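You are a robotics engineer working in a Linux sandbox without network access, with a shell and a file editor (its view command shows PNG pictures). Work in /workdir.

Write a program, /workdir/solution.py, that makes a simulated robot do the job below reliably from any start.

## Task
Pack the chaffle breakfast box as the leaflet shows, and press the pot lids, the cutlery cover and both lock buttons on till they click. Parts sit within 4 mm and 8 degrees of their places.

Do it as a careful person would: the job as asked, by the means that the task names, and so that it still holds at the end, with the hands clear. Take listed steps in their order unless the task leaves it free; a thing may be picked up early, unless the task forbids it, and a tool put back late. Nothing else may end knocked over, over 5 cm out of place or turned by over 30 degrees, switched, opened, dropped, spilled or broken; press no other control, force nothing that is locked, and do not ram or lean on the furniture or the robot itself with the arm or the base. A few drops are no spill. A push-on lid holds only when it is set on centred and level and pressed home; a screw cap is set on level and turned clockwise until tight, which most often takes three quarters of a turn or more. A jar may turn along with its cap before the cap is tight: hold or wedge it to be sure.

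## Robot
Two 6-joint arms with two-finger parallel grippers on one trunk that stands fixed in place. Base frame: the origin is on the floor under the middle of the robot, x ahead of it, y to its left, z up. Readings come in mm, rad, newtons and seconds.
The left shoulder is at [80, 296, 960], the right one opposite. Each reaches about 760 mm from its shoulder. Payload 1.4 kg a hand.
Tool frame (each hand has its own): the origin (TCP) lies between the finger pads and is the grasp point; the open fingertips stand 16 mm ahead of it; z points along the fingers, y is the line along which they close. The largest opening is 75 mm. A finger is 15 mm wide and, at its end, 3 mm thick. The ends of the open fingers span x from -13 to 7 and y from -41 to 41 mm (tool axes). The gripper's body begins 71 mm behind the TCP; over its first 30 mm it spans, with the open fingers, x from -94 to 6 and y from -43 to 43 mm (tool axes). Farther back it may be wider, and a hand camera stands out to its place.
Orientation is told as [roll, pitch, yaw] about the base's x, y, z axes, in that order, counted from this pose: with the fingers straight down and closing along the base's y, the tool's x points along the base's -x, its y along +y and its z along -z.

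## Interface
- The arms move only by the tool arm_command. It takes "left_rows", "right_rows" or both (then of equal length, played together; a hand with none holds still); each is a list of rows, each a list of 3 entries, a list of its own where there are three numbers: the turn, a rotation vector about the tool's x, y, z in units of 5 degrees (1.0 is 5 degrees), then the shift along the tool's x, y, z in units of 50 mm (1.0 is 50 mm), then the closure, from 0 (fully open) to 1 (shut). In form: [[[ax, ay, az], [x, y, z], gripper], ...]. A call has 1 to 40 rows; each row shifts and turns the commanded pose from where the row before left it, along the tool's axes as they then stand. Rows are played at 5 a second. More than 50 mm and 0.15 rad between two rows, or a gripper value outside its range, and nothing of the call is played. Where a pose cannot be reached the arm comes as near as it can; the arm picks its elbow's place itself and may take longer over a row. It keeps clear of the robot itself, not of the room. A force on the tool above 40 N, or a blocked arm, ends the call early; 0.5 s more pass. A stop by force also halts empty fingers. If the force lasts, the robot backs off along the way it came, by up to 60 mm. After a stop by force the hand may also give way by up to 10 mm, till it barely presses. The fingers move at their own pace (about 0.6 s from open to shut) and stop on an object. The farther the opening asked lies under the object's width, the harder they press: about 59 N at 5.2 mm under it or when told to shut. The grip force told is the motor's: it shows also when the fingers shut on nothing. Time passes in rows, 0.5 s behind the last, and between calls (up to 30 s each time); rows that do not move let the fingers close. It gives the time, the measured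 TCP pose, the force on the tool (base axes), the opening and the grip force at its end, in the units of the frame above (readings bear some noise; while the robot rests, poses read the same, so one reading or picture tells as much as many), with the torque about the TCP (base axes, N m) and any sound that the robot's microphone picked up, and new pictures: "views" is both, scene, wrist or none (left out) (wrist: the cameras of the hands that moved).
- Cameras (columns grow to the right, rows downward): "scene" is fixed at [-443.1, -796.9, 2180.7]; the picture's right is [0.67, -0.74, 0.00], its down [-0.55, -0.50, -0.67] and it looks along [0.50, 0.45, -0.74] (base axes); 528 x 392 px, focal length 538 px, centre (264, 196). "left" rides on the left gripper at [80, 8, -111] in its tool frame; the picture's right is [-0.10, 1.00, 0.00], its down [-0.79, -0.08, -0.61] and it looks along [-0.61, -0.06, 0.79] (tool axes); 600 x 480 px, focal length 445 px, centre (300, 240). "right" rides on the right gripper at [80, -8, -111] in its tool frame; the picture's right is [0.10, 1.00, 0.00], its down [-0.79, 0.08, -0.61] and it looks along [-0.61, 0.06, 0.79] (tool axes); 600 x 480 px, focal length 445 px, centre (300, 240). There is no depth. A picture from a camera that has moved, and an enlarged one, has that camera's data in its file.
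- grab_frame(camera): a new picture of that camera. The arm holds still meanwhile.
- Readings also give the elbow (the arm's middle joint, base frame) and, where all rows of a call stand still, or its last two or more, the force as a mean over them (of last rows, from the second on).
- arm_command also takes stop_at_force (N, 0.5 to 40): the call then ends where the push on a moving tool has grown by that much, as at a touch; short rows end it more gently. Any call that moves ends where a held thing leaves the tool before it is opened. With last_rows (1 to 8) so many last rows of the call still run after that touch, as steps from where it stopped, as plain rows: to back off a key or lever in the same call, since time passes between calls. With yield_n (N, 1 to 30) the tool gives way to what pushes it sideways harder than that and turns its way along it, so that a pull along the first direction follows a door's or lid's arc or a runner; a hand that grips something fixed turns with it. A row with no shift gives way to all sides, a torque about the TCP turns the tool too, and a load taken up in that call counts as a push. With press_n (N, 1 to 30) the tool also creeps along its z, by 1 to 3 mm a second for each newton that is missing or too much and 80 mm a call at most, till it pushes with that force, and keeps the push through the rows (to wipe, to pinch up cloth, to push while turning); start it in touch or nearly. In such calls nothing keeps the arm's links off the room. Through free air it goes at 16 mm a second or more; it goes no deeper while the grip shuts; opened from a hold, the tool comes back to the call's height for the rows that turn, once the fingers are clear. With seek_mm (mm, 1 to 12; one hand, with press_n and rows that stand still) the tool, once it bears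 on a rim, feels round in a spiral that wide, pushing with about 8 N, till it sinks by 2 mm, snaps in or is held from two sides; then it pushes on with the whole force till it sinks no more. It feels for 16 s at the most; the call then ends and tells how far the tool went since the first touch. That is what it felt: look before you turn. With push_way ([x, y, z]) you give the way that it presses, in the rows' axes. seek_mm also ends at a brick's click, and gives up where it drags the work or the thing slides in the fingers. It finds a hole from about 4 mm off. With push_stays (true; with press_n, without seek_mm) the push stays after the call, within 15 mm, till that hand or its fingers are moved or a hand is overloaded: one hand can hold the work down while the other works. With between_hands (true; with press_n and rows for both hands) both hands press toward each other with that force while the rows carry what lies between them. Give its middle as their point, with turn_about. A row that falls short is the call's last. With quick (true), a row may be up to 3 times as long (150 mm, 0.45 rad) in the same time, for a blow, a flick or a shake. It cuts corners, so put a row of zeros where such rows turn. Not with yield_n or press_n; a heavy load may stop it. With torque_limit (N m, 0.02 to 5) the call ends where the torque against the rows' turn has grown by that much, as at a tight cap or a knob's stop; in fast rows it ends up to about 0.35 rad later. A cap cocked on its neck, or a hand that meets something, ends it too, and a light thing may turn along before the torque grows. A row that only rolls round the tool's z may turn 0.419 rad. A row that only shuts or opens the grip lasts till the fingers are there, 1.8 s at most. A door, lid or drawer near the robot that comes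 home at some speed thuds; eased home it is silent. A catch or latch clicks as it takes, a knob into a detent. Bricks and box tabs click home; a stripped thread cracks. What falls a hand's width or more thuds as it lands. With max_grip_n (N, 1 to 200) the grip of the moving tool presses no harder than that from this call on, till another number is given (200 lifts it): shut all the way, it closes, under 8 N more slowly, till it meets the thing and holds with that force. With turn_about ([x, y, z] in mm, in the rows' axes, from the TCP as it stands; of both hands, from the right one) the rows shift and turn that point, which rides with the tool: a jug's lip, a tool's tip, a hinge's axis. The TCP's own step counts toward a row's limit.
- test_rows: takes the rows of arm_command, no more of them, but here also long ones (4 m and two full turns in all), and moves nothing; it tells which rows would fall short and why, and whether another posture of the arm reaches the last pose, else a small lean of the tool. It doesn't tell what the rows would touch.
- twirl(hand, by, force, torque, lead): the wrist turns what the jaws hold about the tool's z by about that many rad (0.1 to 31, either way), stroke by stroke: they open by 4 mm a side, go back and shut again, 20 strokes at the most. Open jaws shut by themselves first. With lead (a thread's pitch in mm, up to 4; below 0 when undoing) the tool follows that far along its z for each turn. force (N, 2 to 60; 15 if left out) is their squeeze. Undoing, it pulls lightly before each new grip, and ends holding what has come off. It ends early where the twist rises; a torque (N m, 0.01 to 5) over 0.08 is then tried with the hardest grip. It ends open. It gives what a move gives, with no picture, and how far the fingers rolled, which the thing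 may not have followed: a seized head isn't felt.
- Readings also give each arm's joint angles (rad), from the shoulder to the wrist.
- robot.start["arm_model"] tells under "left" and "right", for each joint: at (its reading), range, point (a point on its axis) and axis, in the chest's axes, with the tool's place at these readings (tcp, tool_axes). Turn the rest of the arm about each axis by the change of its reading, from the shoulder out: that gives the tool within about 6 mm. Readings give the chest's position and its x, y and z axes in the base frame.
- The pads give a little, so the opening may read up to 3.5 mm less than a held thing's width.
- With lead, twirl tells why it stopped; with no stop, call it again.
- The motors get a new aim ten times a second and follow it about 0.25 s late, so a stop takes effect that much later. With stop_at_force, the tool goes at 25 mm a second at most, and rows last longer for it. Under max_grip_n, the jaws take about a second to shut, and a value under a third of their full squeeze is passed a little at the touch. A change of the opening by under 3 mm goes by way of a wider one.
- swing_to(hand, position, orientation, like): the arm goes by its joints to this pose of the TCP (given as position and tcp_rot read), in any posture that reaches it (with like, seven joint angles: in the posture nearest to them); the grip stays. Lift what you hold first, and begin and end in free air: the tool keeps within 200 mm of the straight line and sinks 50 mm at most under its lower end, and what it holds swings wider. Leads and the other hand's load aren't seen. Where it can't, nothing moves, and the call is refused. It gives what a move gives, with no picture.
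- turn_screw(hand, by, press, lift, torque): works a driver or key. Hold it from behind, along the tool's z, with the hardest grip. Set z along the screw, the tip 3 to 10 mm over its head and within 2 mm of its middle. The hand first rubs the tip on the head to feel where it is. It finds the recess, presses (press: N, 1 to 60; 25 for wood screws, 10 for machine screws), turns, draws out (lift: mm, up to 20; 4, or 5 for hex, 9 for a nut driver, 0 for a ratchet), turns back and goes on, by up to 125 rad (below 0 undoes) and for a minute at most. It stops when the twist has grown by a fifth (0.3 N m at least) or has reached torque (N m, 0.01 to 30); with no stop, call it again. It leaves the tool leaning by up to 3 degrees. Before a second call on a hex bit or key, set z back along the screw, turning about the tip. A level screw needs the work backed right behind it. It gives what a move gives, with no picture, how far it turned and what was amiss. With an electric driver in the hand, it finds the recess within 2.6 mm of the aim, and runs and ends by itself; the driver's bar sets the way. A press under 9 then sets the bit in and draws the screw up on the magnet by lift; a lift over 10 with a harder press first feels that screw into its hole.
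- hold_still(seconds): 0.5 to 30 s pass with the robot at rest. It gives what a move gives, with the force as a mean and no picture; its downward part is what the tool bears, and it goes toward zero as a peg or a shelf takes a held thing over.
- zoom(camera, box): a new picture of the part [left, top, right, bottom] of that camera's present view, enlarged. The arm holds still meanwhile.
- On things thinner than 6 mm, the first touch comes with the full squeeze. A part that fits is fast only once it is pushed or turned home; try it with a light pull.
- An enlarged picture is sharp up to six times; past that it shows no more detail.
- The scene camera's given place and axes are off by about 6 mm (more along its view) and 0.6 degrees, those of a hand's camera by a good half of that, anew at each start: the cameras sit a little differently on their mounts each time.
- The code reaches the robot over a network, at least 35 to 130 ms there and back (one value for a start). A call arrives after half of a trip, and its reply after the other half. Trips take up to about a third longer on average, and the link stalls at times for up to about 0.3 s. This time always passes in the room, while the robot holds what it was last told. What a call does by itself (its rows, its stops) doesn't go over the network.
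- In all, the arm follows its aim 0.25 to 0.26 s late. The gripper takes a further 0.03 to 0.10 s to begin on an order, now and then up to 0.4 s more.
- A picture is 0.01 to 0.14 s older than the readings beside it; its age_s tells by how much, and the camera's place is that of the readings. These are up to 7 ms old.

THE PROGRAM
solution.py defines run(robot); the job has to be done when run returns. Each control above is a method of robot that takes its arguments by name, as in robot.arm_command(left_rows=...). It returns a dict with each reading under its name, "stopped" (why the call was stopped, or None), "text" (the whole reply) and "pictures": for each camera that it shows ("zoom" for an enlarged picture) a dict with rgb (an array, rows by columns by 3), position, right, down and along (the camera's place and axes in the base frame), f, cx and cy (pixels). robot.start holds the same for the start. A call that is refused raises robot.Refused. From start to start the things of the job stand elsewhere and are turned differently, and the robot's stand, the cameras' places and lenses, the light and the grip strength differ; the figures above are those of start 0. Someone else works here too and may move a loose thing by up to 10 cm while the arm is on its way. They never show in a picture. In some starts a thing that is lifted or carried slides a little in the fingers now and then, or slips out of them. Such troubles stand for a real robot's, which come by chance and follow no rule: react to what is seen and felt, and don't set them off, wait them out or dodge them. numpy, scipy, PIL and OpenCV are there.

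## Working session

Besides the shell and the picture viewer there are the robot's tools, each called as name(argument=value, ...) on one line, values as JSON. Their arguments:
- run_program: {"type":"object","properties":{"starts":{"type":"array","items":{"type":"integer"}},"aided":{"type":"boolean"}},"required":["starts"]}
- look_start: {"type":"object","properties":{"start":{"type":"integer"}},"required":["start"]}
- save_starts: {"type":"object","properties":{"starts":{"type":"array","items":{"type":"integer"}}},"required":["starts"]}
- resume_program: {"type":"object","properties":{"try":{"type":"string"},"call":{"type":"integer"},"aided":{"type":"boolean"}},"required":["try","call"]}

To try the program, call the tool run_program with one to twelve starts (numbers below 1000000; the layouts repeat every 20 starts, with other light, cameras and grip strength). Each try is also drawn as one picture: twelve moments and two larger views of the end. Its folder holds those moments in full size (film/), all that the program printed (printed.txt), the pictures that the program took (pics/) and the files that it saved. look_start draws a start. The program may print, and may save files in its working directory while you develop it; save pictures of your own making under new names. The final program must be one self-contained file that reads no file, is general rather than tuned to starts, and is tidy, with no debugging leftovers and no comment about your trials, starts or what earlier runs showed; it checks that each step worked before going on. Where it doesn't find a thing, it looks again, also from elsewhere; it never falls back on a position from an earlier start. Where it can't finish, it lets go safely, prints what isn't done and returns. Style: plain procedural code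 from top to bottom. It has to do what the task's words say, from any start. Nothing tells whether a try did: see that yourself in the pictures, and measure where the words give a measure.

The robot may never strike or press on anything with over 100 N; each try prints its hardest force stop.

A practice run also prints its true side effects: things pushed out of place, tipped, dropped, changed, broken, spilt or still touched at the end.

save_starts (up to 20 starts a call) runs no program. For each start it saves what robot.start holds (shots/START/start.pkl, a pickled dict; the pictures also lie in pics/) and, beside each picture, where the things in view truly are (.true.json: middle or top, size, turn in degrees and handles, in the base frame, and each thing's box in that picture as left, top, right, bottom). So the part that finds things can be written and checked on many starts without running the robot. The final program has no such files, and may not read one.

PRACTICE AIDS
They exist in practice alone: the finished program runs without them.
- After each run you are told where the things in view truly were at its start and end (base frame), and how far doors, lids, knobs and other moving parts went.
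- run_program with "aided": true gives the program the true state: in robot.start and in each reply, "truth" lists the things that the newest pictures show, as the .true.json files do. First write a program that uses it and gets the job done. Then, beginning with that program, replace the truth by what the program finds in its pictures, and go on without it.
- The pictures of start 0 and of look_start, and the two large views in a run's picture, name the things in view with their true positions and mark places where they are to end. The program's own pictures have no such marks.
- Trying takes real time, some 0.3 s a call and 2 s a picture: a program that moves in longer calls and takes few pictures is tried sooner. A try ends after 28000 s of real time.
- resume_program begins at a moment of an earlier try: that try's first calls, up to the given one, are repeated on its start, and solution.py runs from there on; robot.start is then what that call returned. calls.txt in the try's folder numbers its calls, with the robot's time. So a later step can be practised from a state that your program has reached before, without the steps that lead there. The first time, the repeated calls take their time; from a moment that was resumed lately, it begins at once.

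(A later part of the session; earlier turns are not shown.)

```bash
cd /workdir && wc -l src/*.py dev/*.py && cat solution.py && cat dev/drv.py
```

```text
   140 src/a_geometry.py
   125 src/b_models.py
   223 src/c_arm.py
   197 src/d_space.py
   342 src/e_vision.py
   140 src/f_looking.py
   211 src/g_finding.py
   307 src/h_grips.py
   129 src/i_observing.py
   215 src/j_handling.py
   223 src/k_job.py
     3 dev/build.py
    17 dev/col0.py
    14 dev/col1.py
    15 dev/col2.py
     8 dev/col3.py
  2252 dev/core.py
    28 dev/d1.py
    10 dev/d2.py
    95 dev/drv.py
    35 dev/drv_survey.py
    48 dev/em.py
    16 dev/em2.py
    24 dev/fake.py
    13 dev/g1.py
    15 dev/g2.py
     9 dev/g3.py
    11 dev/g4.py
    14 dev/g5.py
    52 dev/geo.py
    49 dev/geo2.py
    13 dev/geo3.py
    30 dev/gf.py
    54 dev/gf1.py
    49 dev/gf2.py
    51 dev/ident0.py
    34 dev/ident1.py
   121 dev/k.py
    24 dev/kin0.py
    22 dev/lag.py
    12 dev/lay.py
    13 dev/m1.py
    17 dev/mont.py
     7 dev/p1.py
    23 dev/rect.py
    62 dev/sfm.py
     6 dev/sv.py
    14 dev/t1.py
    36 dev/t2.py
    12 dev/t3.py
     6 dev/t4.py
    42 dev/t5.py
    22 dev/t6.py
    22 dev/t7.py
    46 dev/t8.py
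    95 dev/u.py
    95 dev/v0.py
  5908 total
import sys; sys.path.insert(0,'/workdir/dev')
import drv
def run(robot): drv.main(robot,3)
"""development driver: logging, checkpoints, debug pictures"""
import sys; sys.path.insert(0,'/workdir/dev')
from u import *
import core, u, functools, traceback, glob, zlib, json
START=os.getcwd().split('start')[-1]; CALLS=[0]; DEPTH=[0]
def L(*a):
    with open('log.txt','a') as f: print('%6.1f c%d p%d'%(WORLD.get('t') or 0,CALLS[0],len(u.LOG)),' '*DEPTH[0]+' '.join(x if isinstance(x,str) else '%.2f'%x if isinstance(x,float) else str(x) for x in a),file=f)
class Counting:
    def __init__(s,r): s.r=r; s.start=r.start; s.Refused=r.Refused
    def __getattr__(s,n):
        f=getattr(s.r,n)
        def g(**k):
            CALLS[0]+=1
            try: r=f(**k)
            except s.Refused as e: L('REFUSED',n,str(e)[:300]); raise
            tx=r.get('text','')
            for w in ('click','thud','sound','heard','crack'):
                if w in tx.lower(): i=tx.lower().index(w); L('SOUND',tx[max(0,i-40):i+60].replace('\n',' | ')); break
            if 'truth' in r and r['truth']: WORLD['truth']=r['truth']
            return r
        return g
def wrap(name,pre=None,post=None):
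    f=getattr(core,name)
    @functools.wraps(f)
    def g(*a,**k):
        if pre: L(name,*pre(*a,**k)); DEPTH[0]+=1
        try: r=f(*a,**k)
        finally: DEPTH[0]-=bool(pre)
        if post:
            o=post(r,*a,**k)
            if o is not None: L(name+' ->',*o)
        return r
    setattr(core,name,g)
def sd(M): v=unscrew(M); return str(np.r_[v[:3],v[3:]/DEG].round(1))
def tdesc(t): return 'lean%.0f roll%.0f'%(np.degrees(np.arccos(-t[2,2])),np.degrees(np.arcsin(abs(t[2,1]))))
def snap(views,parts,tag):
    ims=[draw(v,[(KINDS[p['kind']],p['pose'],(255,0,255) if k==len(parts)-1 else (0,255,255)) for k,p in enumerate(parts)]) for v in views]
    os.makedirs('dbg',exist_ok=True)
    for v,im in zip(views,ims): cv2.imwrite('dbg/%03d.jpg'%v.get('n',0),im[...,::-1],[cv2.IMWRITE_JPEG_QUALITY,88])
def true_rel(part):
    T=WORLD.get('truth') or []; b=[t for t in T if t['name']=='breakfast box']; box=WORLD['box']['pose']
    c=[t for t in T if NAMES.get(t['name'],t['name'])==part['kind']]
    if not b or not c: return ''
    B=shift(*b[0]['centre'][:2],740)@about(2,b[0]['yaw']*DEG); mine=apply(inverse(box),[centre_of(part)])[0]
    e=min((apply(inverse(B),[t['centre']])[0]-mine for t in c),key=norm); return 'truth-mine '+str(e.round(1))
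def hooks():
    record()
    oo=core.observe
    def observe(views,things):
        core.update_held(); b=[p['pose'].copy() for p,_ in things]; r=oo(views,things)
        L('observe',*['%s s%.2f d%s'%(p['kind'],s,sd(inverse(B)@p['pose'])) for (p,_),s,B in zip(things,r[1],b)],'warp',*[sd(inverse(tool_pose(v['hand']))@r[0][v['hand']]@tool_pose(v['hand'])) for v in views[-1:]],true_rel(things[-1][0]))
        snap(views,[p for p,_ in things],'o'); return r
    core.observe=observe
    sh=core.still_held
    def still_held(part,views):
        g=part['grasp'].copy(); r=sh(part,views); core.update_held(); snap(views,[part],'h')
        if not r or abs(g-part['grasp']).max()>0: L('still_held',r,'slid',sd(part['grasp']@inverse(g)))
        return r
    core.still_held=still_held
    wrap('grab',lambda h,p,g:(h,p['kind'],centre_of(p).round(),'mark',float(g['mark'][0]),'which',g['which'][0],'span %.0f'%g['span'][0],tdesc(p['pose']@g['tool'][0]),'at',g['grip'][0][:3,3].round(),'slant',sd(inverse(g['grip'][0])@g['tool'][0])),lambda r,h,p,g:('opening',ARMS[h]['opening']))
    wrap('set_down',lambda p,t,w,b=None:(p['hand'],p['kind'],t['poses'](w)[0][:3,3].round(),'drop',float(t['drop'](w)[0]),tdesc(t['poses'](w)[0]@inverse(p['grasp']))))
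    wrap('hand_over',lambda p,plan:(p['hand'],p['kind'],plan['pose'][:3,3].round(),plan['taken']['grip'][0][:3,3].round(),'mark',float(plan['mark'])))
    wrap('look_for',lambda p:(p['kind'],),lambda r,p:(centre_of(p).round(),p['pose'][2,:3].round(2)))
    wrap('find_box',lambda:(),lambda r:(WORLD['box']['pose'][:3,3].round(),))
    wrap('recover',lambda t:('!!!',str(t)))
    wrap('lower',None,lambda r,h,g,hs,*a:(np.round(hs,1),'left',float(r),'F',ARMS[h]['force'].round(),'xy',(tool_pose(h)-g)[:2,3].round(1)))
    wrap('settle',None,lambda r,h,g,tol=0.7,*a,**k:(r.round(1),) if norm(r)>tol*1.4 else None)
    wrap('press',lambda h,g,p:(h,),lambda r,h,g,p:(r,(apply(tool_pose(h),[p])-apply(g,[p]))[0].round(1)))
    wrap('way_down',None,lambda r,*a:(float(top_mark(r)),))
    wrap('box_goal',None,lambda r:(WORLD['box']['pose'][:2,3].round(),r[0][:2,3].round(),[p['kind'] for p in r[1]]))
    wrap('seat_error',None,lambda r,p,s:(p['kind'],r[0].round(1),float(r[1])))
def checkpoint(step):
    WORLD['step']=step; core.read(WORLD['robot'].hold_still(seconds=0.5))
    b=zlib.compress(pickle.dumps((ARMS,{k:v for k,v in WORLD.items() if k!='robot'},PARTS,SIGHTINGS,SPOTS,CALLS[0])),1)
    open('/workdir/ck/%s_%.1f.ck'%(START,WORLD['t']),'wb').write(b); L('=== CHECKPOINT step',step,'call',CALLS[0],'cpu %.0f'%time.process_time())
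def restore(name):
    a,w,p,s,sp,c=pickle.loads(zlib.decompress(open(name,'rb').read())); ARMS.clear(); ARMS.update(a); WORLD.update(w); PARTS[:]=p; SIGHTINGS[:]=s; SPOTS[:]=sp; CALLS[0]=c
def setup(robot):
    hooks(); robot=Counting(robot); t=robot.start['t']
    if t>1:
        restore(min(glob.glob('/workdir/ck/%s_*.ck'%START),key=lambda f:abs(float(f.split('_')[-1][:-3])-t))); WORLD['robot']=robot; core.read(robot.start)
    return robot
def main(robot,last=99):
    robot=setup(robot)
    try:
        if robot.start['t']<1:
            core.begin(robot); WORLD['tag']='find'; core.persist(core.find_box); WORLD['tag']='cal'
            for h in ('right','left'): core.calibrate_arm(h); core.travel(h,home(h))
            WORLD['tag']='survey'; core.take_stock(); WORLD['tag']='work'; checkpoint(-1)
        if WORLD['step']<0 and last>=0: core.persist(core.bring_box_near); checkpoint(0)
        for k in range(max(WORLD['step'],0),min(last,len(STEPS))):
            L('##### STEP',k,STEPS[k][0]); core.persist(core.do_step,*STEPS[k],tries=TRIES[0]); checkpoint(k+1)
    except Exception:
        L(traceback.format_exc()[-1500:]); print('FAILED')
TRIES=[4]
```

```bash
cd /workdir && cat src/a_geometry.py src/b_models.py
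```

```text
"""Packs the chaffle breakfast box.

Lengths are in mm and poses are 4 x 4 matrices in the base frame. The box serves to calibrate
both arms. Parts are found by colour and tracked by their outlines; every pick and every
placing is planned against a height map of the table and checked in new pictures.
"""
import itertools

import cv2
import numpy as np
from scipy.linalg import block_diag
from scipy.spatial import ConvexHull
from scipy.spatial.transform import Rotation

DEG = np.pi / 180
RANDOM = np.random.default_rng(0)


class Setback(Exception):
    """A step did not work and has to be tried anew."""


# ---------------------------------------------------------------- poses

def shift(x=0., y=0., z=0.):
    p = np.stack(np.broadcast_arrays(x, y, z), -1)
    M = np.tile(np.eye(4), p.shape[:-1] + (1, 1))
    M[..., :3, 3] = p
    return M


def about(axis, angle):
    i, j = (axis + 1) % 3, (axis + 2) % 3
    M = np.tile(np.eye(4), np.shape(angle) + (1, 1))
    M[..., i, i] = M[..., j, j] = np.cos(angle)
    M[..., j, i] = np.sin(angle)
    M[..., i, j] = -M[..., j, i]
    return M


def screw(v):
    """The pose for a shift v[:3] and a rotation vector v[3:]."""
    v = np.array(v, float)
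    M = shift(v[..., 0], v[..., 1], v[..., 2])
    M[..., :3, :3] = Rotation.from_rotvec(v[..., 3:]).as_matrix()
    return M


def unscrew(M):
    return np.concatenate([M[..., :3, 3], Rotation.from_matrix(M[..., :3, :3]).as_rotvec()], -1)


def inverse(M):
    out = M.copy()
    out[..., :3, :3] = np.swapaxes(M[..., :3, :3], -1, -2)
    out[..., :3, 3:] = -out[..., :3, :3] @ M[..., :3, 3:]
    return out


def apply(M, points):
    return np.asarray(points, float) @ np.swapaxes(M[..., :3, :3], -1, -2) + M[..., None, :3, 3]


def adjoint(M):
    R = M[:3, :3]
    return np.block([[R, np.cross(M[:3, 3], R.T).T], [np.zeros((3, 3)), R]])


def norm(v):
    return np.linalg.norm(v, axis=-1)


def unit(v):
    return v / (norm(v)[..., None] + 1e-12)


def heading(M):
    return np.arctan2(M[..., 1, 0], M[..., 0, 0])


def weights(*sigmas):
    """The information matrix for three shifts (mm) and three turns (degrees)."""
    return np.diag(1 / (np.array(sigmas) * [1, 1, 1, DEG, DEG, DEG]) ** 2)


# ---------------------------------------------------------------- convex shapes

def block(x0, x1, y0, y1, z0, z1):
    return np.array(list(itertools.product((x0, x1), (y0, y1), (z0, z1))), float)


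def disc(r, heights, x=0., y=0., n=32):
    a = np.arange(n) * 2 * np.pi / n
    return np.vstack([np.c_[x + r * np.cos(a), y + r * np.sin(a), np.full(n, z)] for z in heights])


def rounded(corners, r):
    """A convex body grown by a radius."""
    points = (corners[:, None] + 1.04 * r * unit(directions(-1, 0, 1))).reshape(-1, 3)
    return points[ConvexHull(points).vertices]


def directions(*steps):
    return np.array([d for d in itertools.product(steps, repeat=3) if any(d)], float)


def panel(x0, x1, y0, y1, z):
    return block(x0, x1, y0, y1, z, z)[::2]


def solid(corners, grow=0.):
    """The bounding planes and the corners of a convex body."""
    planes = np.unique(np.round(ConvexHull(corners).equations, 4), axis=0)
    return planes - [0, 0, 0, grow], corners


def moved(M, solids):
    back = inverse(M)
    return [(planes @ back, apply(M, corners)) for planes, corners in solids]


def hidden(points, eye, solids):
    """Which points the solids hide from the eye."""
    if not len(points):
        return np.zeros(0, bool)
    length = norm(eye - points)
    rays = (eye - points) / length[:, None]
    ends = np.c_[np.vstack([points.min(0), points.max(0), eye])]
    low, high = ends.min(0) - 12, ends.max(0) + 12
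    near = [planes for planes, corners in solids if (corners.max(0) > low).all() and (corners.min(0) < high).all()]
    if not near:
        return np.zeros(len(points), bool)
    starts = np.cumsum([0] + [len(p) for p in near[:-1]])
    planes = np.vstack(near)
    slope = planes[:, :3] @ rays.T
    t = -(planes[:, :3] @ points.T + planes[:, 3:]) / np.where(abs(slope) < 1e-9, 1e-9, slope)
    enter = np.maximum.reduceat(np.where(slope <= -1e-9, t, 0.6), starts)
    leave = np.minimum.reduceat(np.where(slope > -1e-9, t, length), starts)
    return (np.minimum(leave, length) > np.maximum(enter, 0.6)).any(0)


# ---------------------------------------------------------------- what the parts look like

# Hue (degrees) and strength are measured from the table's own colour; brightness is on a log scale.
COLOURS = {      # hue from, to; strength from, to; brightness from
    'table': (-360, 720, -1, 0.085, 3.9), 'white': (25, 85, 0.115, 0.38, 4.3), 'green': (92, 130, 0.4, 9, 0),
    'teal': (155, 185, 0.3, 9, 0), 'blue': (192, 230, 0.22, 9, 0), 'pale blue': (175, 240, 0.085, 0.33, 4.3),
    'yellow': (67, 90, 0.7, 9, 0), 'orange': (39, 66, 0.82, 9, 0), 'golden': (46, 69, 0.66, 1.3, 0),
    'brown': (21, 42, 0.42, 0.98, 0), 'red': (-8, 20, 0.55, 9, 0), 'wood': (44, 66, 0.42, 0.85, 0),
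    'warm': (5, 75, 0.25, 9, 0), 'pale': (-360, 720, 0.07, 0.36, 3.8)}


def kind(colour, pieces, lines=(), spin=None, flip=True, lying=(), **more):
    """A part of convex pieces that stands on its origin; lines are further edges to be seen on it.

    It looks alike when turned about its spin axis, and with flip when turned end for end.
    It can also lie rolled over by the angles in lying.
    """
    hull = np.vstack(pieces)
    size, middle = np.ptp(hull, axis=0), (hull.min(0) + hull.max(0)) / 2
    alike = about(2, np.array([0, np.pi] if flip and spin != 2 else [0.]))
    if spin is not None:
        alike = (alike[:, None] @ shift(*middle) @ about(spin, np.arange(0, 360, 5) * DEG) @ shift(*-middle)).reshape(-1, 4, 4)
    rests = about(0, np.array([0., *lying]) * DEG) @ shift(*-middle)
    rests[:, 2, 3] -= apply(rests, hull)[..., 2].min(1)
    few = hull[np.unique((hull @ (directions(-3, -1, 0, 1, 3) / size).T).argmax(0))]
    cloud = np.vstack([few] + [(few + np.roll(few, k, 0)) / 2 for k in (1, 3)])
    return {'colour': colour, 'sign': (colour, 0.5), 'solids': [solid(corners, -0.3) for corners in pieces], 'hull': few, 'cloud': cloud,
            'outlines': [(corners, colour) for corners in pieces] + [(corners, None) for corners in lines],
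            'size': size, 'middle': middle, 'spin': spin, 'flip': flip and spin != 2, 'alike': alike, 'rests': rests, **more}


def tub(a, b, r, heights):
    return np.vstack([disc(r, heights, n=12) + [x, y, 0] for x in (a - r, r - a) for y in (b - r, r - b)])


def slot(x, y, length, gap, thick, top, foot=3.):
    """Two ribs with chamfered tops, running along x."""
    section = [(0, foot), (thick, foot), (thick, top), (thick - 0.4, top), (0, top - 3.7)]
    return [np.array([(x + e * length / 2, y + s * (gap / 2 + v), z) for e in (1, -1) for v, z in section]) for s in (1, -1)]


def turned(profile, n=32):
    """A round body from pairs of radius and height."""
    return np.vstack([disc(r, (z,), n=n) for r, z in profile])


FLOOR, RIM = 3., 61.2
CHAFFLE_ROWS, SAUSAGE_ROWS, DIVIDER_ROWS = (26, -2, -30, -58), (-27.7, -62), (48, -5)
RINGS, RING_ROW, PINS = (29.7, 81.7), 38.3, (-123.3, 123.3)


def box_kind():
    a, b, wall = 111., 82.8, 2.5
    ribs = [rib for y in CHAFFLE_ROWS for rib in slot(-55.2, y, 50.2, 15.5, 2.4, 18)]
    ribs += [rib for y in SAUSAGE_ROWS for rib in slot(55.2, y, 40, 22.5, 2.4, 11.9)]
    for s, y in zip((-1, 1), DIVIDER_ROWS):
        ribs += slot(s * 17, y, 18, 4.3, 2.6, 17.4) + slot(s * (a - wall - 3.1), y, 6.2, 4.3, 2.6, 54.8)
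        ribs += [rib[:, [1, 0, 2]] for rib in slot(s * (b - wall - 3.1), 0, 6.2, 4.3, 2.6, 54.8)]
    tabs = [rounded(block(s * (a - 1), s * 133, -12.4, 12.4, 54.4, 59.8), 1.2) for s in (1, -1)]
    pins = [turned([(3, RIM), (3, 73.7), (1.4, 76.6)], 12) + [x, 0, 0] for x in PINS]
    rings = [disc(23.3, (FLOOR, 10.1), x, RING_ROW) for x in RINGS]
    walls = [block(-a + 2, a - 2, s * (b - wall), s * (b - 0.2), 0.5, RIM - 0.3) for s in (1, -1)]
    walls += [block(s * (a - wall), s * (a - 0.2), -b + 2, b - 2, 0.5, RIM - 0.3) for s in (1, -1)]
    profile = ((1.9, 0), (0.6, 0.6), (0, 1.9), (0, RIM - 1.3), (0.4, RIM - 0.4), (1.3, RIM))
    outlines = [(np.vstack([tub(a - k, b - k, 5.5 - k, (z,)) for k, z in profile]), 'white'), (tub(a - 2.15, b - 2.15, 4, (RIM - 0.4,)), None)]
    outlines += list(zip(rings + tabs, ('orange', 'pale blue', 'white', 'white'))) + [(c, None) for c in pins + ribs]
    return kind('white', walls + ribs + tabs + pins + [block(-a + 2, a - 2, -b + 2, b - 2, 0.5, FLOOR - 0.5)],
                outlines=outlines, hull=block(-a, a, -b, b, 0, RIM))


def divider(length):
    return np.vstack([block(-length / 2, length / 2, -1.5, 1.5, 3, 54), block(3 - length / 2, length / 2 - 3, -1.5, 1.5, 0, 0)])


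def chaffle_kind():
    a = np.linspace(0, np.pi, 17)
    body = np.vstack([np.c_[r * np.cos(a), np.full(17, y), r * np.sin(a)] for r, y in ((44.1, -6.4), (46.4, -2.8), (46.4, 2.8), (44.1, 6.4))])
    return kind('golden', [body], lying=[90], outlines=[(body, 'warm')])


def sausage_kind():
    profile = [(r, s * x) for s in (1, -1) for r, x in ((9.9, 37.5), (7.5, 44), (2.9, 46.3))]
    return kind('brown', [turned(profile, 16)[:, ::-1] + [0, 0, 9.7]], spin=0)


def lid_kind():
    tabs = [block(s * 110.3, s * 134, -13.6, 13.6, 0, 4.9) for s in (1, -1)]
    plate, tray = block(-110.8, 110.8, -82.7, 82.7, 0, 4.2), block(-77.7, 77.7, -24.8, 24.8, 4.2, 16.7)
    walls = [block(-77.7, 77.7, y - 1.3, y + 1.3, 4.2, 16.7) for y in (-23.5, 0, 23.5)]
    walls += [block(s * 75.1, s * 77.7, -24.8, 24.8, 4.2, 16.7) for s in (1, -1)]
    lines = [tray, tray[1::2]] + [disc(4.1, (4.9,), x) for x in PINS] + [panel(-75.1, 75.1, s * 1.3, s * 22.2, 16.7) for s in (1, -1)]
    return kind('teal', [plate] + tabs + walls, outlines=[(c, 'teal') for c in [plate] + tabs] + [(c, None) for c in lines], hull=plate)


def cutlery_kind(colour, head):
    pieces = [rounded(block(-69.5, 19.5, -3.9, 3.9, 1.5, 7.5), 1.5), block(20, 37, -3.2, 3.2, 0.3, 4), head]
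    return kind(colour, pieces, flip=False, hull=block(-71, 71, -5.4, 5.4, 0, 8))


def rack_kind():
    ribs = [rib for y in (-48, -16, 16, 48) for rib in slot(0, y, 60, 16, 2.5, 22, 6)]
    base = block(-50.5, 50.5, -63, 63, 0, 6)
    return kind('white', [base] + ribs, outlines=[(base, 'white')] + [(rib, None) for rib in ribs], sign=('white', 0.25))


BEARERS = ('rack', 'board', 'stand', 'lid', 'cover')
STAND = [block(-60, 60, -48, 48, 0, 8)] + [rib for y in (-32, 0, 32) for rib in slot(0, y, 83, 4, 4, 24, 8)]
IN_STAND = [('long divider', shift(0, 32, 8)), ('short divider', shift(0, 0, 8)), ('short divider', shift(0, -32, 8))]
KINDS = {
    'box': box_kind(), 'rack': rack_kind(), 'stand': kind('wood', STAND),
    'board': kind('wood', [block(-57, 57, -44, 44, 0, 9)]),
    'long divider': kind('green', [divider(157)], lying=[90]), 'short divider': kind('green', [divider(103)], lying=[90]),
    'dividers': kind('green', [divider(length) + [0, y, 8] for length, y in ((157, 32), (103, 0), (103, -32))], flip=False),
    'sausage': sausage_kind(), 'chaffle': chaffle_kind(), 'lid': lid_kind(),
    'ice pack': kind('blue', [rounded(block(-41.7, 41.7, -7.2, 7.2, 4.3, 48.7), 4.3)], lying=[90]),
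    'syrup pot': kind('warm', [disc(19.1, (0, 37.6))], [disc(17.7, (37.6,))], spin=2, full=True),
    'cheese pot': kind('pale', [disc(19.1, (0, 37.6))], [disc(17.7, (37.6,))], spin=2, full=True, sign=('white', 0.85)),
    'pot lid': kind('green', [turned([(22.6, 0), (22.6, 9), (22, 10.7)])], spin=2),
    'button': kind('red', [turned([(10, 0), (10, 12.4), (9.55, 14.3)], 24)], spin=2),
    'fork': cutlery_kind('yellow', block(35.3, 71, -9, 9, 0.5, 3.5)),
    'spoon': cutlery_kind('orange', disc(1, (1.5, 4.5)) * [18, 9, 1] + [53, 0, 0]),
    'cover': kind('white', [block(-81.8, 81.8, -28.6, 28.6, 0, 11.6)])}
KINDS['dividers']['rests'] = np.eye(4)[None]
```

```bash
cd /workdir && cat src/c_arm.py src/d_space.py
```

```text
# ---------------------------------------------------------------- the arms

SIDE = {'left': 1, 'right': -1}
OTHER = {'left': 'right', 'right': 'left'}
LOW = np.array([-2.583, -1.536, 0.42, -1.536, 0.25, -2.059])
HIGH = np.array([3.019, 2.059, 3.054, 1.536, 2.89, 2.059])
STICTION = np.array([0.12, 0.4, 0.3, 0.3, 0.25, 0.2]) * DEG
BACKLASH = np.array([0.12, 0.05, 0.05, 0.05, 0.05, 0.05]) * DEG
STIFFNESS = np.array([80, 80, 80, 30, 10, 10]) * 1e3
FULL_OPENING = 75.
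FINGERTIP = 16.
FINGER = np.array([[16, -6, 5, 2.5], [-10, -30, 5.5, 6.5], [-20, -39, 6, 10], [-52, -68, 6, 23.5],
                   [-71, -94, 6, 24]])       # z, least x, greatest x, thickness
ARMS = {}
WORLD = {}


def shoulder(hand):
    return ARMS[hand]['base'][:3, 3]


def set_errors(hand, errors):
    """Takes over an arm's errors; 'skew' leads from the frame of its readings to the true one."""
    nominal = shift(60, 300 * SIDE[hand], 960)
    base = nominal @ screw([*errors[30:], 0])
    ARMS[hand].update(errors=errors, base=base, skew=base @ inverse(nominal))


def links(hand, q):
    """The frames of the six joints and of the tool."""
    s, q = SIDE[hand], np.moveaxis(np.asarray(q, float), -1, 0)
    steps = [ARMS[hand]['base'] @ about(2, -s * q[0]), shift(20) @ about(1, q[1]),
             shift(z=264) @ about(1, q[2] - np.pi / 2), shift(245, 0, 60) @ about(1, q[3] - np.pi / 2),
             shift(z=-74) @ about(0, s * (q[4] - np.pi / 2)), about(2, s * q[5]),
             shift(-44, 0, -166.3) @ about(1, np.pi)]
    return list(itertools.accumulate(steps, np.matmul))


def joint_screws(hand, frames):
    """How each joint moves the tool, as six columns of screws in the base frame."""
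    s = SIDE[hand]
    axes = np.array([F[:3, k] * sign for F, k, sign in zip(frames, (2, 1, 1, 1, 0, 2), (-s, 1, 1, 1, s, s))])
    return np.c_[np.cross([F[:3, 3] for F in frames[:6]], axes), axes].T


def solve_joints(hand, tool):
    """The joint angles for a tool pose; not a number where it is out of reach."""
    s, tool = SIDE[hand], inverse(ARMS[hand]['base']) @ tool
    wrist = apply(tool, [[-44, 0, -166.3]])[..., 0, :]
    swing = np.arctan2(wrist[..., 1], wrist[..., 0])
    M = about(2, -swing) @ tool @ about(1, np.pi)
    pitch = np.arctan2(M[..., 0, 2], M[..., 2, 2])
    out, up = norm(wrist[..., :2]) - 20 + 74 * np.sin(pitch), wrist[..., 2] + 74 * np.cos(pitch)
    upper, fore = 264, np.hypot(245, 60)
    with np.errstate(invalid='ignore'):
        bend = np.arccos((out ** 2 + up ** 2 - upper ** 2 - fore ** 2) / (2 * upper * fore))
    lift = np.arctan2(out, up) - np.arctan2(fore * np.sin(bend), upper + fore * np.cos(bend))
    elbow = bend + np.arctan2(60, 245)
    return np.stack([-s * swing, lift, elbow, pitch - lift - elbow + np.pi,
                     np.pi / 2 - s * np.arcsin(np.clip(M[..., 1, 2], -1, 1)),
                     s * np.arctan2(M[..., 1, 0], M[..., 1, 1])], -1)


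def error_terms(hand, q, slack):
    """What a joint's true angle differs by from its reading: offset, sag, backlash, side of the load."""
    F = links(hand, q)
    p = [M[:3, 3] for M in F]
    centres = np.array([p[0], (p[1] + p[2]) / 2, (p[2] + p[3]) / 2, 0.3 * p[3] + 0.7 * p[4], p[4],
                        apply(F[6], [[-44, 0, -90]])[0]])
    force = np.outer([0, 1.47, 0.98, 0.47, 0.4, 0.55], [0, 0, -9.81e-3])
    load = np.cumsum(np.c_[force, np.cross(centres, force)][::-1], 0)[::-1]
    torque = (load * joint_screws(hand, F).T).sum(1)
    return np.hstack([np.diag(v) for v in (np.ones(6), torque, slack, np.tanh(torque / 0.05))])


def true_joints(hand, q=None):
    arm = ARMS[hand]
    q = arm['q'] if q is None else q
    return q + error_terms(hand, q, arm['slack']) @ arm['errors'][6:30]


def read_joints(hand, true):
    """What the joints read when they truly stand at these angles."""
    return true + (true - ARMS[hand]['errors'][6:12]) - true_joints(hand, true - ARMS[hand]['errors'][6:12])


def tool_pose(hand):
    return links(hand, true_joints(hand))[6]


def joint_room(hand, q):
    """How far true joint angles are from the nearest limit; below zero where they cannot be had."""
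    read = q - ARMS[hand]['errors'][6:12]
    room = np.minimum(read - LOW, HIGH - read).min(-1)
    return np.nan_to_num(np.minimum(room, q[..., 2] - LOW[2]), nan=-1.)


def nominal_mount(hand):
    s = SIDE[hand]
    along = unit(np.array([-0.6064, -0.0591 * s, 0.793]))
    down = unit(np.cross(along, [-0.097 * s, 0.9953, 0]))
    M = shift(80.4, 7.8 * s, -111)
    M[:3, :3] = np.c_[np.cross(down, along), down, along]
    return M


def mount(hand):
    return nominal_mount(hand) @ screw(ARMS[hand]['errors'][:6])


def finger_corners(side, rows):
    return np.array([(x, side * y, z) for z, x0, x1, thick in rows for x in (x0, x1) for y in (0, thick)])


FINGER_SOLIDS = {s: [solid(finger_corners(s, rows), 1.5) for rows in (FINGER[:3], FINGER[2:])] for s in (1, -1)}
BODY = [block(-94, 6, -62, 62, -101, -62), block(-74, -14, -30, 30, -200, -101)]
CAMERA = [block(74, 102, -22, 22, -134, -106), block(-14, 76, -6, 6, -130, -112)]
BODY_SOLIDS = [solid(corners, 4) for corners in BODY]
CAMERA_SOLIDS = [solid(corners, 4) for corners in CAMERA]
LINK_SOLIDS = {1: solid(block(-35, 35, -35, 35, -30, 294)), 2: solid(block(-30, 275, -35, 35, -20, 90)),
               3: solid(block(-35, 35, -35, 35, -100, 30))}


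def arm_solids(hand, frames, opening, camera=True):
    parts = BODY_SOLIDS + (CAMERA_SOLIDS if camera else [])
    for s in (1, -1):
        parts = parts + moved(shift(y=s * opening / 2), FINGER_SOLIDS[s])
    return moved(frames[6], parts) + [moved(frames[k], [body])[0] for k, body in LINK_SOLIDS.items() if camera]


def read(reply):
    """Takes over the readings of a reply."""
    for hand, arm in ARMS.items():
        if hand + '_position' in reply:
            M = shift(*reply[hand + '_position'])
            M[:3, :3] = Rotation.from_euler('xyz', reply[hand + '_tcp_rot']).as_matrix()
            q = solve_joints(hand, arm['skew'] @ M @ about(1, np.pi))
            if not q[2] > 0.6:
                q = np.delete(reply[hand + '_joint angles'], 2)
            arm['slack'] = np.clip(arm['slack'] + (q - arm.get('q', q)) / BACKLASH, -1, 1)
            arm.update(q=q, opening=reply[hand + '_opening'], force=np.array(reply[hand + '_wrist_force']))
    return reply


def resync(hand):
    """Sets the commanded pose to the one that is read, so that it is known again."""
    arm, robot = ARMS[hand], WORLD['robot']
    arm['aim'] = arm['q'].copy()
    M = inverse(arm['skew']) @ links(hand, arm['aim'])[6] @ about(1, np.pi)
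    try:
        read(robot.swing_to(hand=hand, position=M[:3, 3].tolist(),
                            orientation=Rotation.from_matrix(M[:3, :3]).as_euler('xyz').tolist()))
    except robot.Refused:
        pass


def send(hand, path=(), rest=0, **options):
    """Plays commanded joint angles, one set a row, and then some rows at rest."""
    arm = ARMS[hand]
    path = [arm['aim']] + list(path)
    path = np.array(path + [path[-1]] * rest)
    tools = links(hand, path)[6]
    steps = unscrew(inverse(tools[:-1]) @ tools[1:])
    rows = [[(v[3:] / (5 * DEG)).round(6).tolist(), (v[:3] / 50).round(6).tolist(), arm['closure']] for v in steps]
    for first in range(0, len(rows), 40):
        reply = read(WORLD['robot'].arm_command(**{hand + '_rows': rows[first:first + 40]}, **options))
        arm['aim'] = path[min(first + 40, len(rows))]
        WORLD['heard'] += reply['text'].lower().count('click')
        if reply['stopped'] or 'out of reach' in reply['text']:
            resync(hand)
            raise Setback(f'the {hand} arm stopped: {reply["stopped"] or "out of reach"}')
    return reply


def in_rows(hand, corners, pace):
    """Cuts a path through joint angles into rows, at a share of the greatest speed."""
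    dense = np.vstack([np.linspace(a, b, 25)[1:] for a, b in zip(corners, corners[1:])])
    dense = np.vstack([corners[0], dense])
    tools = links(hand, dense)[6]
    steps = unscrew(inverse(tools[:-1]) @ tools[1:])
    cost = np.max([norm(steps[:, :3]) / 48, norm(steps[:, 3:]) / 0.143, abs(np.diff(dense, axis=0)).max(1) / 0.25], 0)
    done = np.r_[0, np.cumsum(cost + 1e-9)] / pace
    marks = np.linspace(0, done[-1], int(done[-1]) + 2)[1:]
    return np.array([np.interp(marks, done, column) for column in dense.T]).T


def grip(hand, opening, force=200):
    ARMS[hand]['closure'] = float(np.clip(1 - opening / FULL_OPENING, 0, 1))
    send(hand, rest=1, max_grip_n=force)


def straight(hand, start, goal, pieces=6):
    """True joint angles along the straight way between two tool poses."""
    step = unscrew(inverse(start) @ goal)
    return solve_joints(hand, start @ screw(np.linspace(0, 1, pieces + 1)[:, None] * step))


def slide(hand, goal, speed=60., rest=0):
    """Moves the tool straight to a pose (speed in mm/s), with each joint led by its friction."""
    arm = ARMS[hand]
    way = straight(hand, tool_pose(hand), goal)
    if joint_room(hand, way[1:]).min() < -0.03:
        raise Setback(f'the {hand} arm cannot go straight there')
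    way = way + np.linspace(arm['q'] - way[0], read_joints(hand, way[-1]) - way[-1], len(way))
    rows = in_rows(hand, way, min(speed / 240, 0.8))
    lead = STICTION * np.tanh(np.diff(rows, axis=0, prepend=way[:1]) / (0.15 * DEG))
    rows = np.clip(rows + lead + arm['sag'], LOW - [0, 0, 0.06, 0, 0, 0], HIGH)
    send(hand, np.vstack([in_rows(hand, [arm['aim'], rows[0]], 1.), rows[1:]]), rest)
    return lead[-1]


def settle(hand, goal, tolerance=0.7, tries=5, speed=60., point=(0, 0, 0)):
    """Slides to a pose and repeats it until a point that rides with the tool reads there."""
    arm = ARMS[hand]
    for _ in range(tries):
        lead = slide(hand, goal, speed)
        arm['sag'] = np.clip(0.6 * arm['sag'] + 0.4 * (arm['aim'] - lead - arm['q']), -0.6 * DEG, 0.6 * DEG)
        miss = (apply(tool_pose(hand), [point]) - apply(goal, [point]))[0]
        if norm(miss * [1, 1, 0.6]) < tolerance:
            break
    return miss


# ---------------------------------------------------------------- free space

TABLE = 740.
ORIGIN = np.array([100., -1000.])
MAP_SIZE = (900, 1800)
MARGINS = (1, 2, 4, 7, 12)
PARTS = []


def cells(points):
    ij = (points[..., :2] - ORIGIN).astype(np.int32)
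    return np.clip(ij[..., 0], 0, MAP_SIZE[0] - 1), np.clip(ij[..., 1], 0, MAP_SIZE[1] - 1)


def stamp(heights, solids):
    """Raises a height map to the tops of solids."""
    for planes, corners in solids:
        i, j = cells(np.array([corners.min(0) - 10, corners.max(0) + 10]))
        x, y = np.ogrid[i[0]:i[1] + 1, j[0]:j[1] + 1]
        a, b, c, d = planes.T[:, :, None, None].astype(np.float32)
        c = np.where(abs(c) < 1e-4, np.float32(1e-4), c)
        z = -(a * (x + ORIGIN[0] + 0.5).astype(np.float32) + (b * (y + ORIGIN[1] + 0.5) + d).astype(np.float32)) / c
        up = c[:, 0, 0] > 0
        top = z[up].min(0)
        window = heights[i[0]:i[1] + 1, j[0]:j[1] + 1]
        np.maximum(window, np.where(top > z[~up].max(0), top, 0), out=window)


def standing(without=()):
    return [p for p in PARTS if p['pose'] is not None and not p['hand'] and not any(p is w for w in without)]


def relief(without=(), extra=()):
    """Height maps of all that stands on the table, one for each margin that may be kept from it."""
    things = np.zeros(MAP_SIZE, np.float32)
    for part in standing(without):
        stamp(things, moved(part['pose'], KINDS[part['kind']]['solids']))
    stamp(things, extra)
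    return [cv2.dilate(np.maximum(things + 0.5 * m, WORLD['fixtures']), np.ones((2 * m + 1, 2 * m + 1), np.uint8))
            for m in MARGINS]


def finger_cloud():
    """Points on both shut fingers, and the side that each belongs to."""
    points = []
    for z in np.r_[16:-20:-4, -20:-72:-6]:
        x0, x1, thick = (np.interp(-z, -FINGER[:, 0], FINGER[:, k]) for k in (1, 2, 3))
        xs = np.linspace(x0, x1, 4 if z == 16 else 3)
        points += [(x, s * y, z, s) for s in (1, -1) for x in xs for y in (0, thick)]
    return np.array(points)


def block_cloud(corners, spacing):
    low, high = corners.min(0), corners.max(0)
    points = np.array(list(itertools.product(*(np.linspace(a, b, int((b - a) / spacing) + 2) for a, b in zip(low, high)))))
    return points[((points == low) | (points == high)).sum(1) > 1]


FINGER_CLOUD = finger_cloud()
BODY_CLOUD = np.vstack([block_cloud(corners, 16) for corners in BODY + CAMERA])


def fingers(opening):
    return FINGER_CLOUD[:, :3] + FINGER_CLOUD[:, 3:] * [0, opening / 2, 0]


def over_cells(tools, points, openings=0.):
    """For points that ride with tools, their heights and their cells in the flattened map. A fourth column tells the finger."""
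    rows = np.concatenate([tools[:, :3, :3], tools[:, :3, 1:2] * np.reshape(openings, (-1, 1, 1)) / 2, tools[:, :3, 3:]], -1)
    rows[:, :2, 4] -= ORIGIN
    columns = np.c_[points, np.zeros((len(points), 4 - points.shape[1])), np.ones(len(points))].astype(np.float32)
    x, y, z = (rows[:, k].astype(np.float32) @ columns.T for k in range(3))
    return z, x.astype(np.int32) * MAP_SIZE[1] + y.astype(np.int32)


def above(tools, points, heights):
    z, cell = over_cells(tools, points)
    return (z - heights.take(cell, mode='clip')).min(1)


def clearance(tools, openings, maps):
    """For each tool pose, how many of the margins the hand keeps; 0 where it collides."""
    level = np.zeros(len(tools), int)
    for first in range(0, len(tools), 1000):
        some = np.arange(first, min(first + 1000, len(tools)))
        z, cell = over_cells(tools[some], FINGER_CLOUD, openings[some])
        for heights in maps:
            free = (z > heights.take(cell, mode='clip')).all(1)
            if heights is maps[0]:
                free[free] = above(tools[some[free]], BODY_CLOUD, maps[3]) > 4
            some, z, cell = some[free], z[free], cell[free]
            level[some] += 1
    return level


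ARM_BALLS = np.array([(1, 0, 0, z, 45) for z in (0, 90, 180, 264)] + [(2, x, 0, 55, 42) for x in (60, 120, 185, 245)]
                     + [(4, 0, 0, 0, 42), (6, -44, 0, -125, 36), (6, -44, 30, -78, 52), (6, -44, -30, -78, 52),
                        (6, -22, 25, -30, 36), (6, -22, -25, -30, 36), (6, 0, 25, 0, 22), (6, 0, -25, 0, 22),
                        (6, 86, 0, -120, 26), (6, 35, 0, -120, 26)], float)


def balls(hand, q):
    F = links(hand, q)
    return np.stack([apply(F[int(b[0])], [b[1:4]])[..., 0, :] for b in ARM_BALLS], -2)


def body_gap(hand, q):
    """How far the hand is from where it would meet its own upper arm, the arms' plate or the trunk."""
    centres = balls(hand, q)[..., 8:, :]
    along = apply(inverse(links(hand, q)[1]), centres)
    gaps = [norm(along - np.clip(along, 0, [0, 0, 264])) - 50,
            norm(np.maximum(centres[..., ::2] - [150, 890], 0)) - 8,
            norm(np.maximum(abs(centres[..., :2]) - [90, 130], 0))]
    return (np.min(gaps, 0) - ARM_BALLS[8:, 4]).min(-1)


def carried(hand):
    """The corners of the part in the hand, in the tool frame."""
    part = ARMS[hand]['part']
    return apply(part['grasp'], KINDS[part['kind']]['cloud']) if part else np.zeros((0, 3))


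def arm_gap(hand, q, other_q=None):
    """The distance between the arms, with what they hold, for each set of joint angles."""
    clouds = []
    for h, angles in ((hand, q), (OTHER[hand], true_joints(OTHER[hand]) if other_q is None else other_q)):
        load = carried(h)
        load = load[::len(load) // 24 + 1]
        clouds.append((np.concatenate([balls(h, angles), apply(links(h, angles)[6], load)], -2),
                       np.r_[ARM_BALLS[:, 4], np.full(len(load), 15.)]))
    (a, ra), (b, rb) = clouds
    return (norm(a[..., :, None, :] - b[..., None, :, :]) - ra[:, None] - rb).min((-1, -2))


def headroom(hand, q, maps):
    """How far the arm and its load stay above the things on the table."""
    cloud = np.vstack([BODY_CLOUD, fingers(ARMS[hand]['opening']), carried(hand)])
    wrist = balls(hand, q)[:, 6:9] - [0, 0, 40]
    return np.minimum(above(links(hand, q)[6], cloud, maps[-1]), (wrist[..., 2] - maps[-1][cells(wrist)]).min(1))


def raised(hand, q, height):
    """Joint angles with the tool lifted, and drawn back where it would be out of reach."""
    tool = links(hand, q)[6]
    inward = unit(shoulder(hand)[:2] - tool[:2, 3])
    for back in (0, 10, 25, 50, 90):
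        new = solve_joints(hand, shift(*(inward * back), height) @ tool)
        new[3] = min(new[3], HIGH[3] - 0.02 + ARMS[hand]['errors'][9])
        if joint_room(hand, new) > 0:
            return new
    return q


def home(hand):
    s = SIDE[hand]
    return solve_joints(hand, shift(290, 440 * s, 950) @ about(2, 0.55 * s) @ about(1, np.pi - 0.1))


def route(hand, goal, maps, level=False):
    """A way for the joints that passes over everything, or None."""
    start = true_joints(hand)

    def gaps(q):
        return np.array([headroom(hand, q, maps).min(), arm_gap(hand, q).min(), body_gap(hand, q).min()])
    least = np.minimum([10, 15, 0], gaps(np.array([start, goal])) - 1)
    ways = [[start, goal]]
    for height in (25, 55, 90, 140):
        a, b = raised(hand, start, height), raised(hand, goal, height)
        ways += [[start, b, goal], [start, a, goal], [start, a, b, goal]]
    ways += [[start, raised(hand, start, 70), home(hand), raised(hand, goal, 70), goal]]
    for way in ways:
        if level:
            tools = links(hand, way)[6]
            way = np.vstack([start] + [straight(hand, a, b)[1:] for a, b in zip(tools, tools[1:])])
            if joint_room(hand, way[1:]).min() < 0 or abs(np.diff(way, axis=0)).max() > 1:
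                continue
        if (gaps(in_rows(hand, way, 0.3)) >= least).all():
            return way
    return None


def travel(hand, goal, maps=None, pace=1., rest=0):
    """Brings an arm to true joint angles through free air; the other arm makes way if need be."""
    maps = maps or relief()
    part, other = ARMS[hand]['part'], OTHER[hand]
    level = bool(part) and KINDS[part['kind']].get('full', False)
    crowded = arm_gap(hand, goal) < 20 and not ARMS[other]['part']
    way = None if crowded else route(hand, goal, maps, level) or route(hand, goal, maps)
    if way is None and norm(true_joints(other) - home(other)) > 0.1 and norm(goal - home(hand)) > 0:
        travel(other, home(other), maps)
        way = route(hand, goal, maps, level) or route(hand, goal, maps)
    if way is None:
        raise Setback(f'no free way for the {hand} arm')
    way = [ARMS[hand]['aim']] + [read_joints(hand, q) + ARMS[hand]['sag'] for q in way[1:]]
    send(hand, in_rows(hand, np.clip(way, LOW - [0, 0, 0.06, 0, 0, 0], HIGH), 0.55 * pace if level else pace), rest)
```

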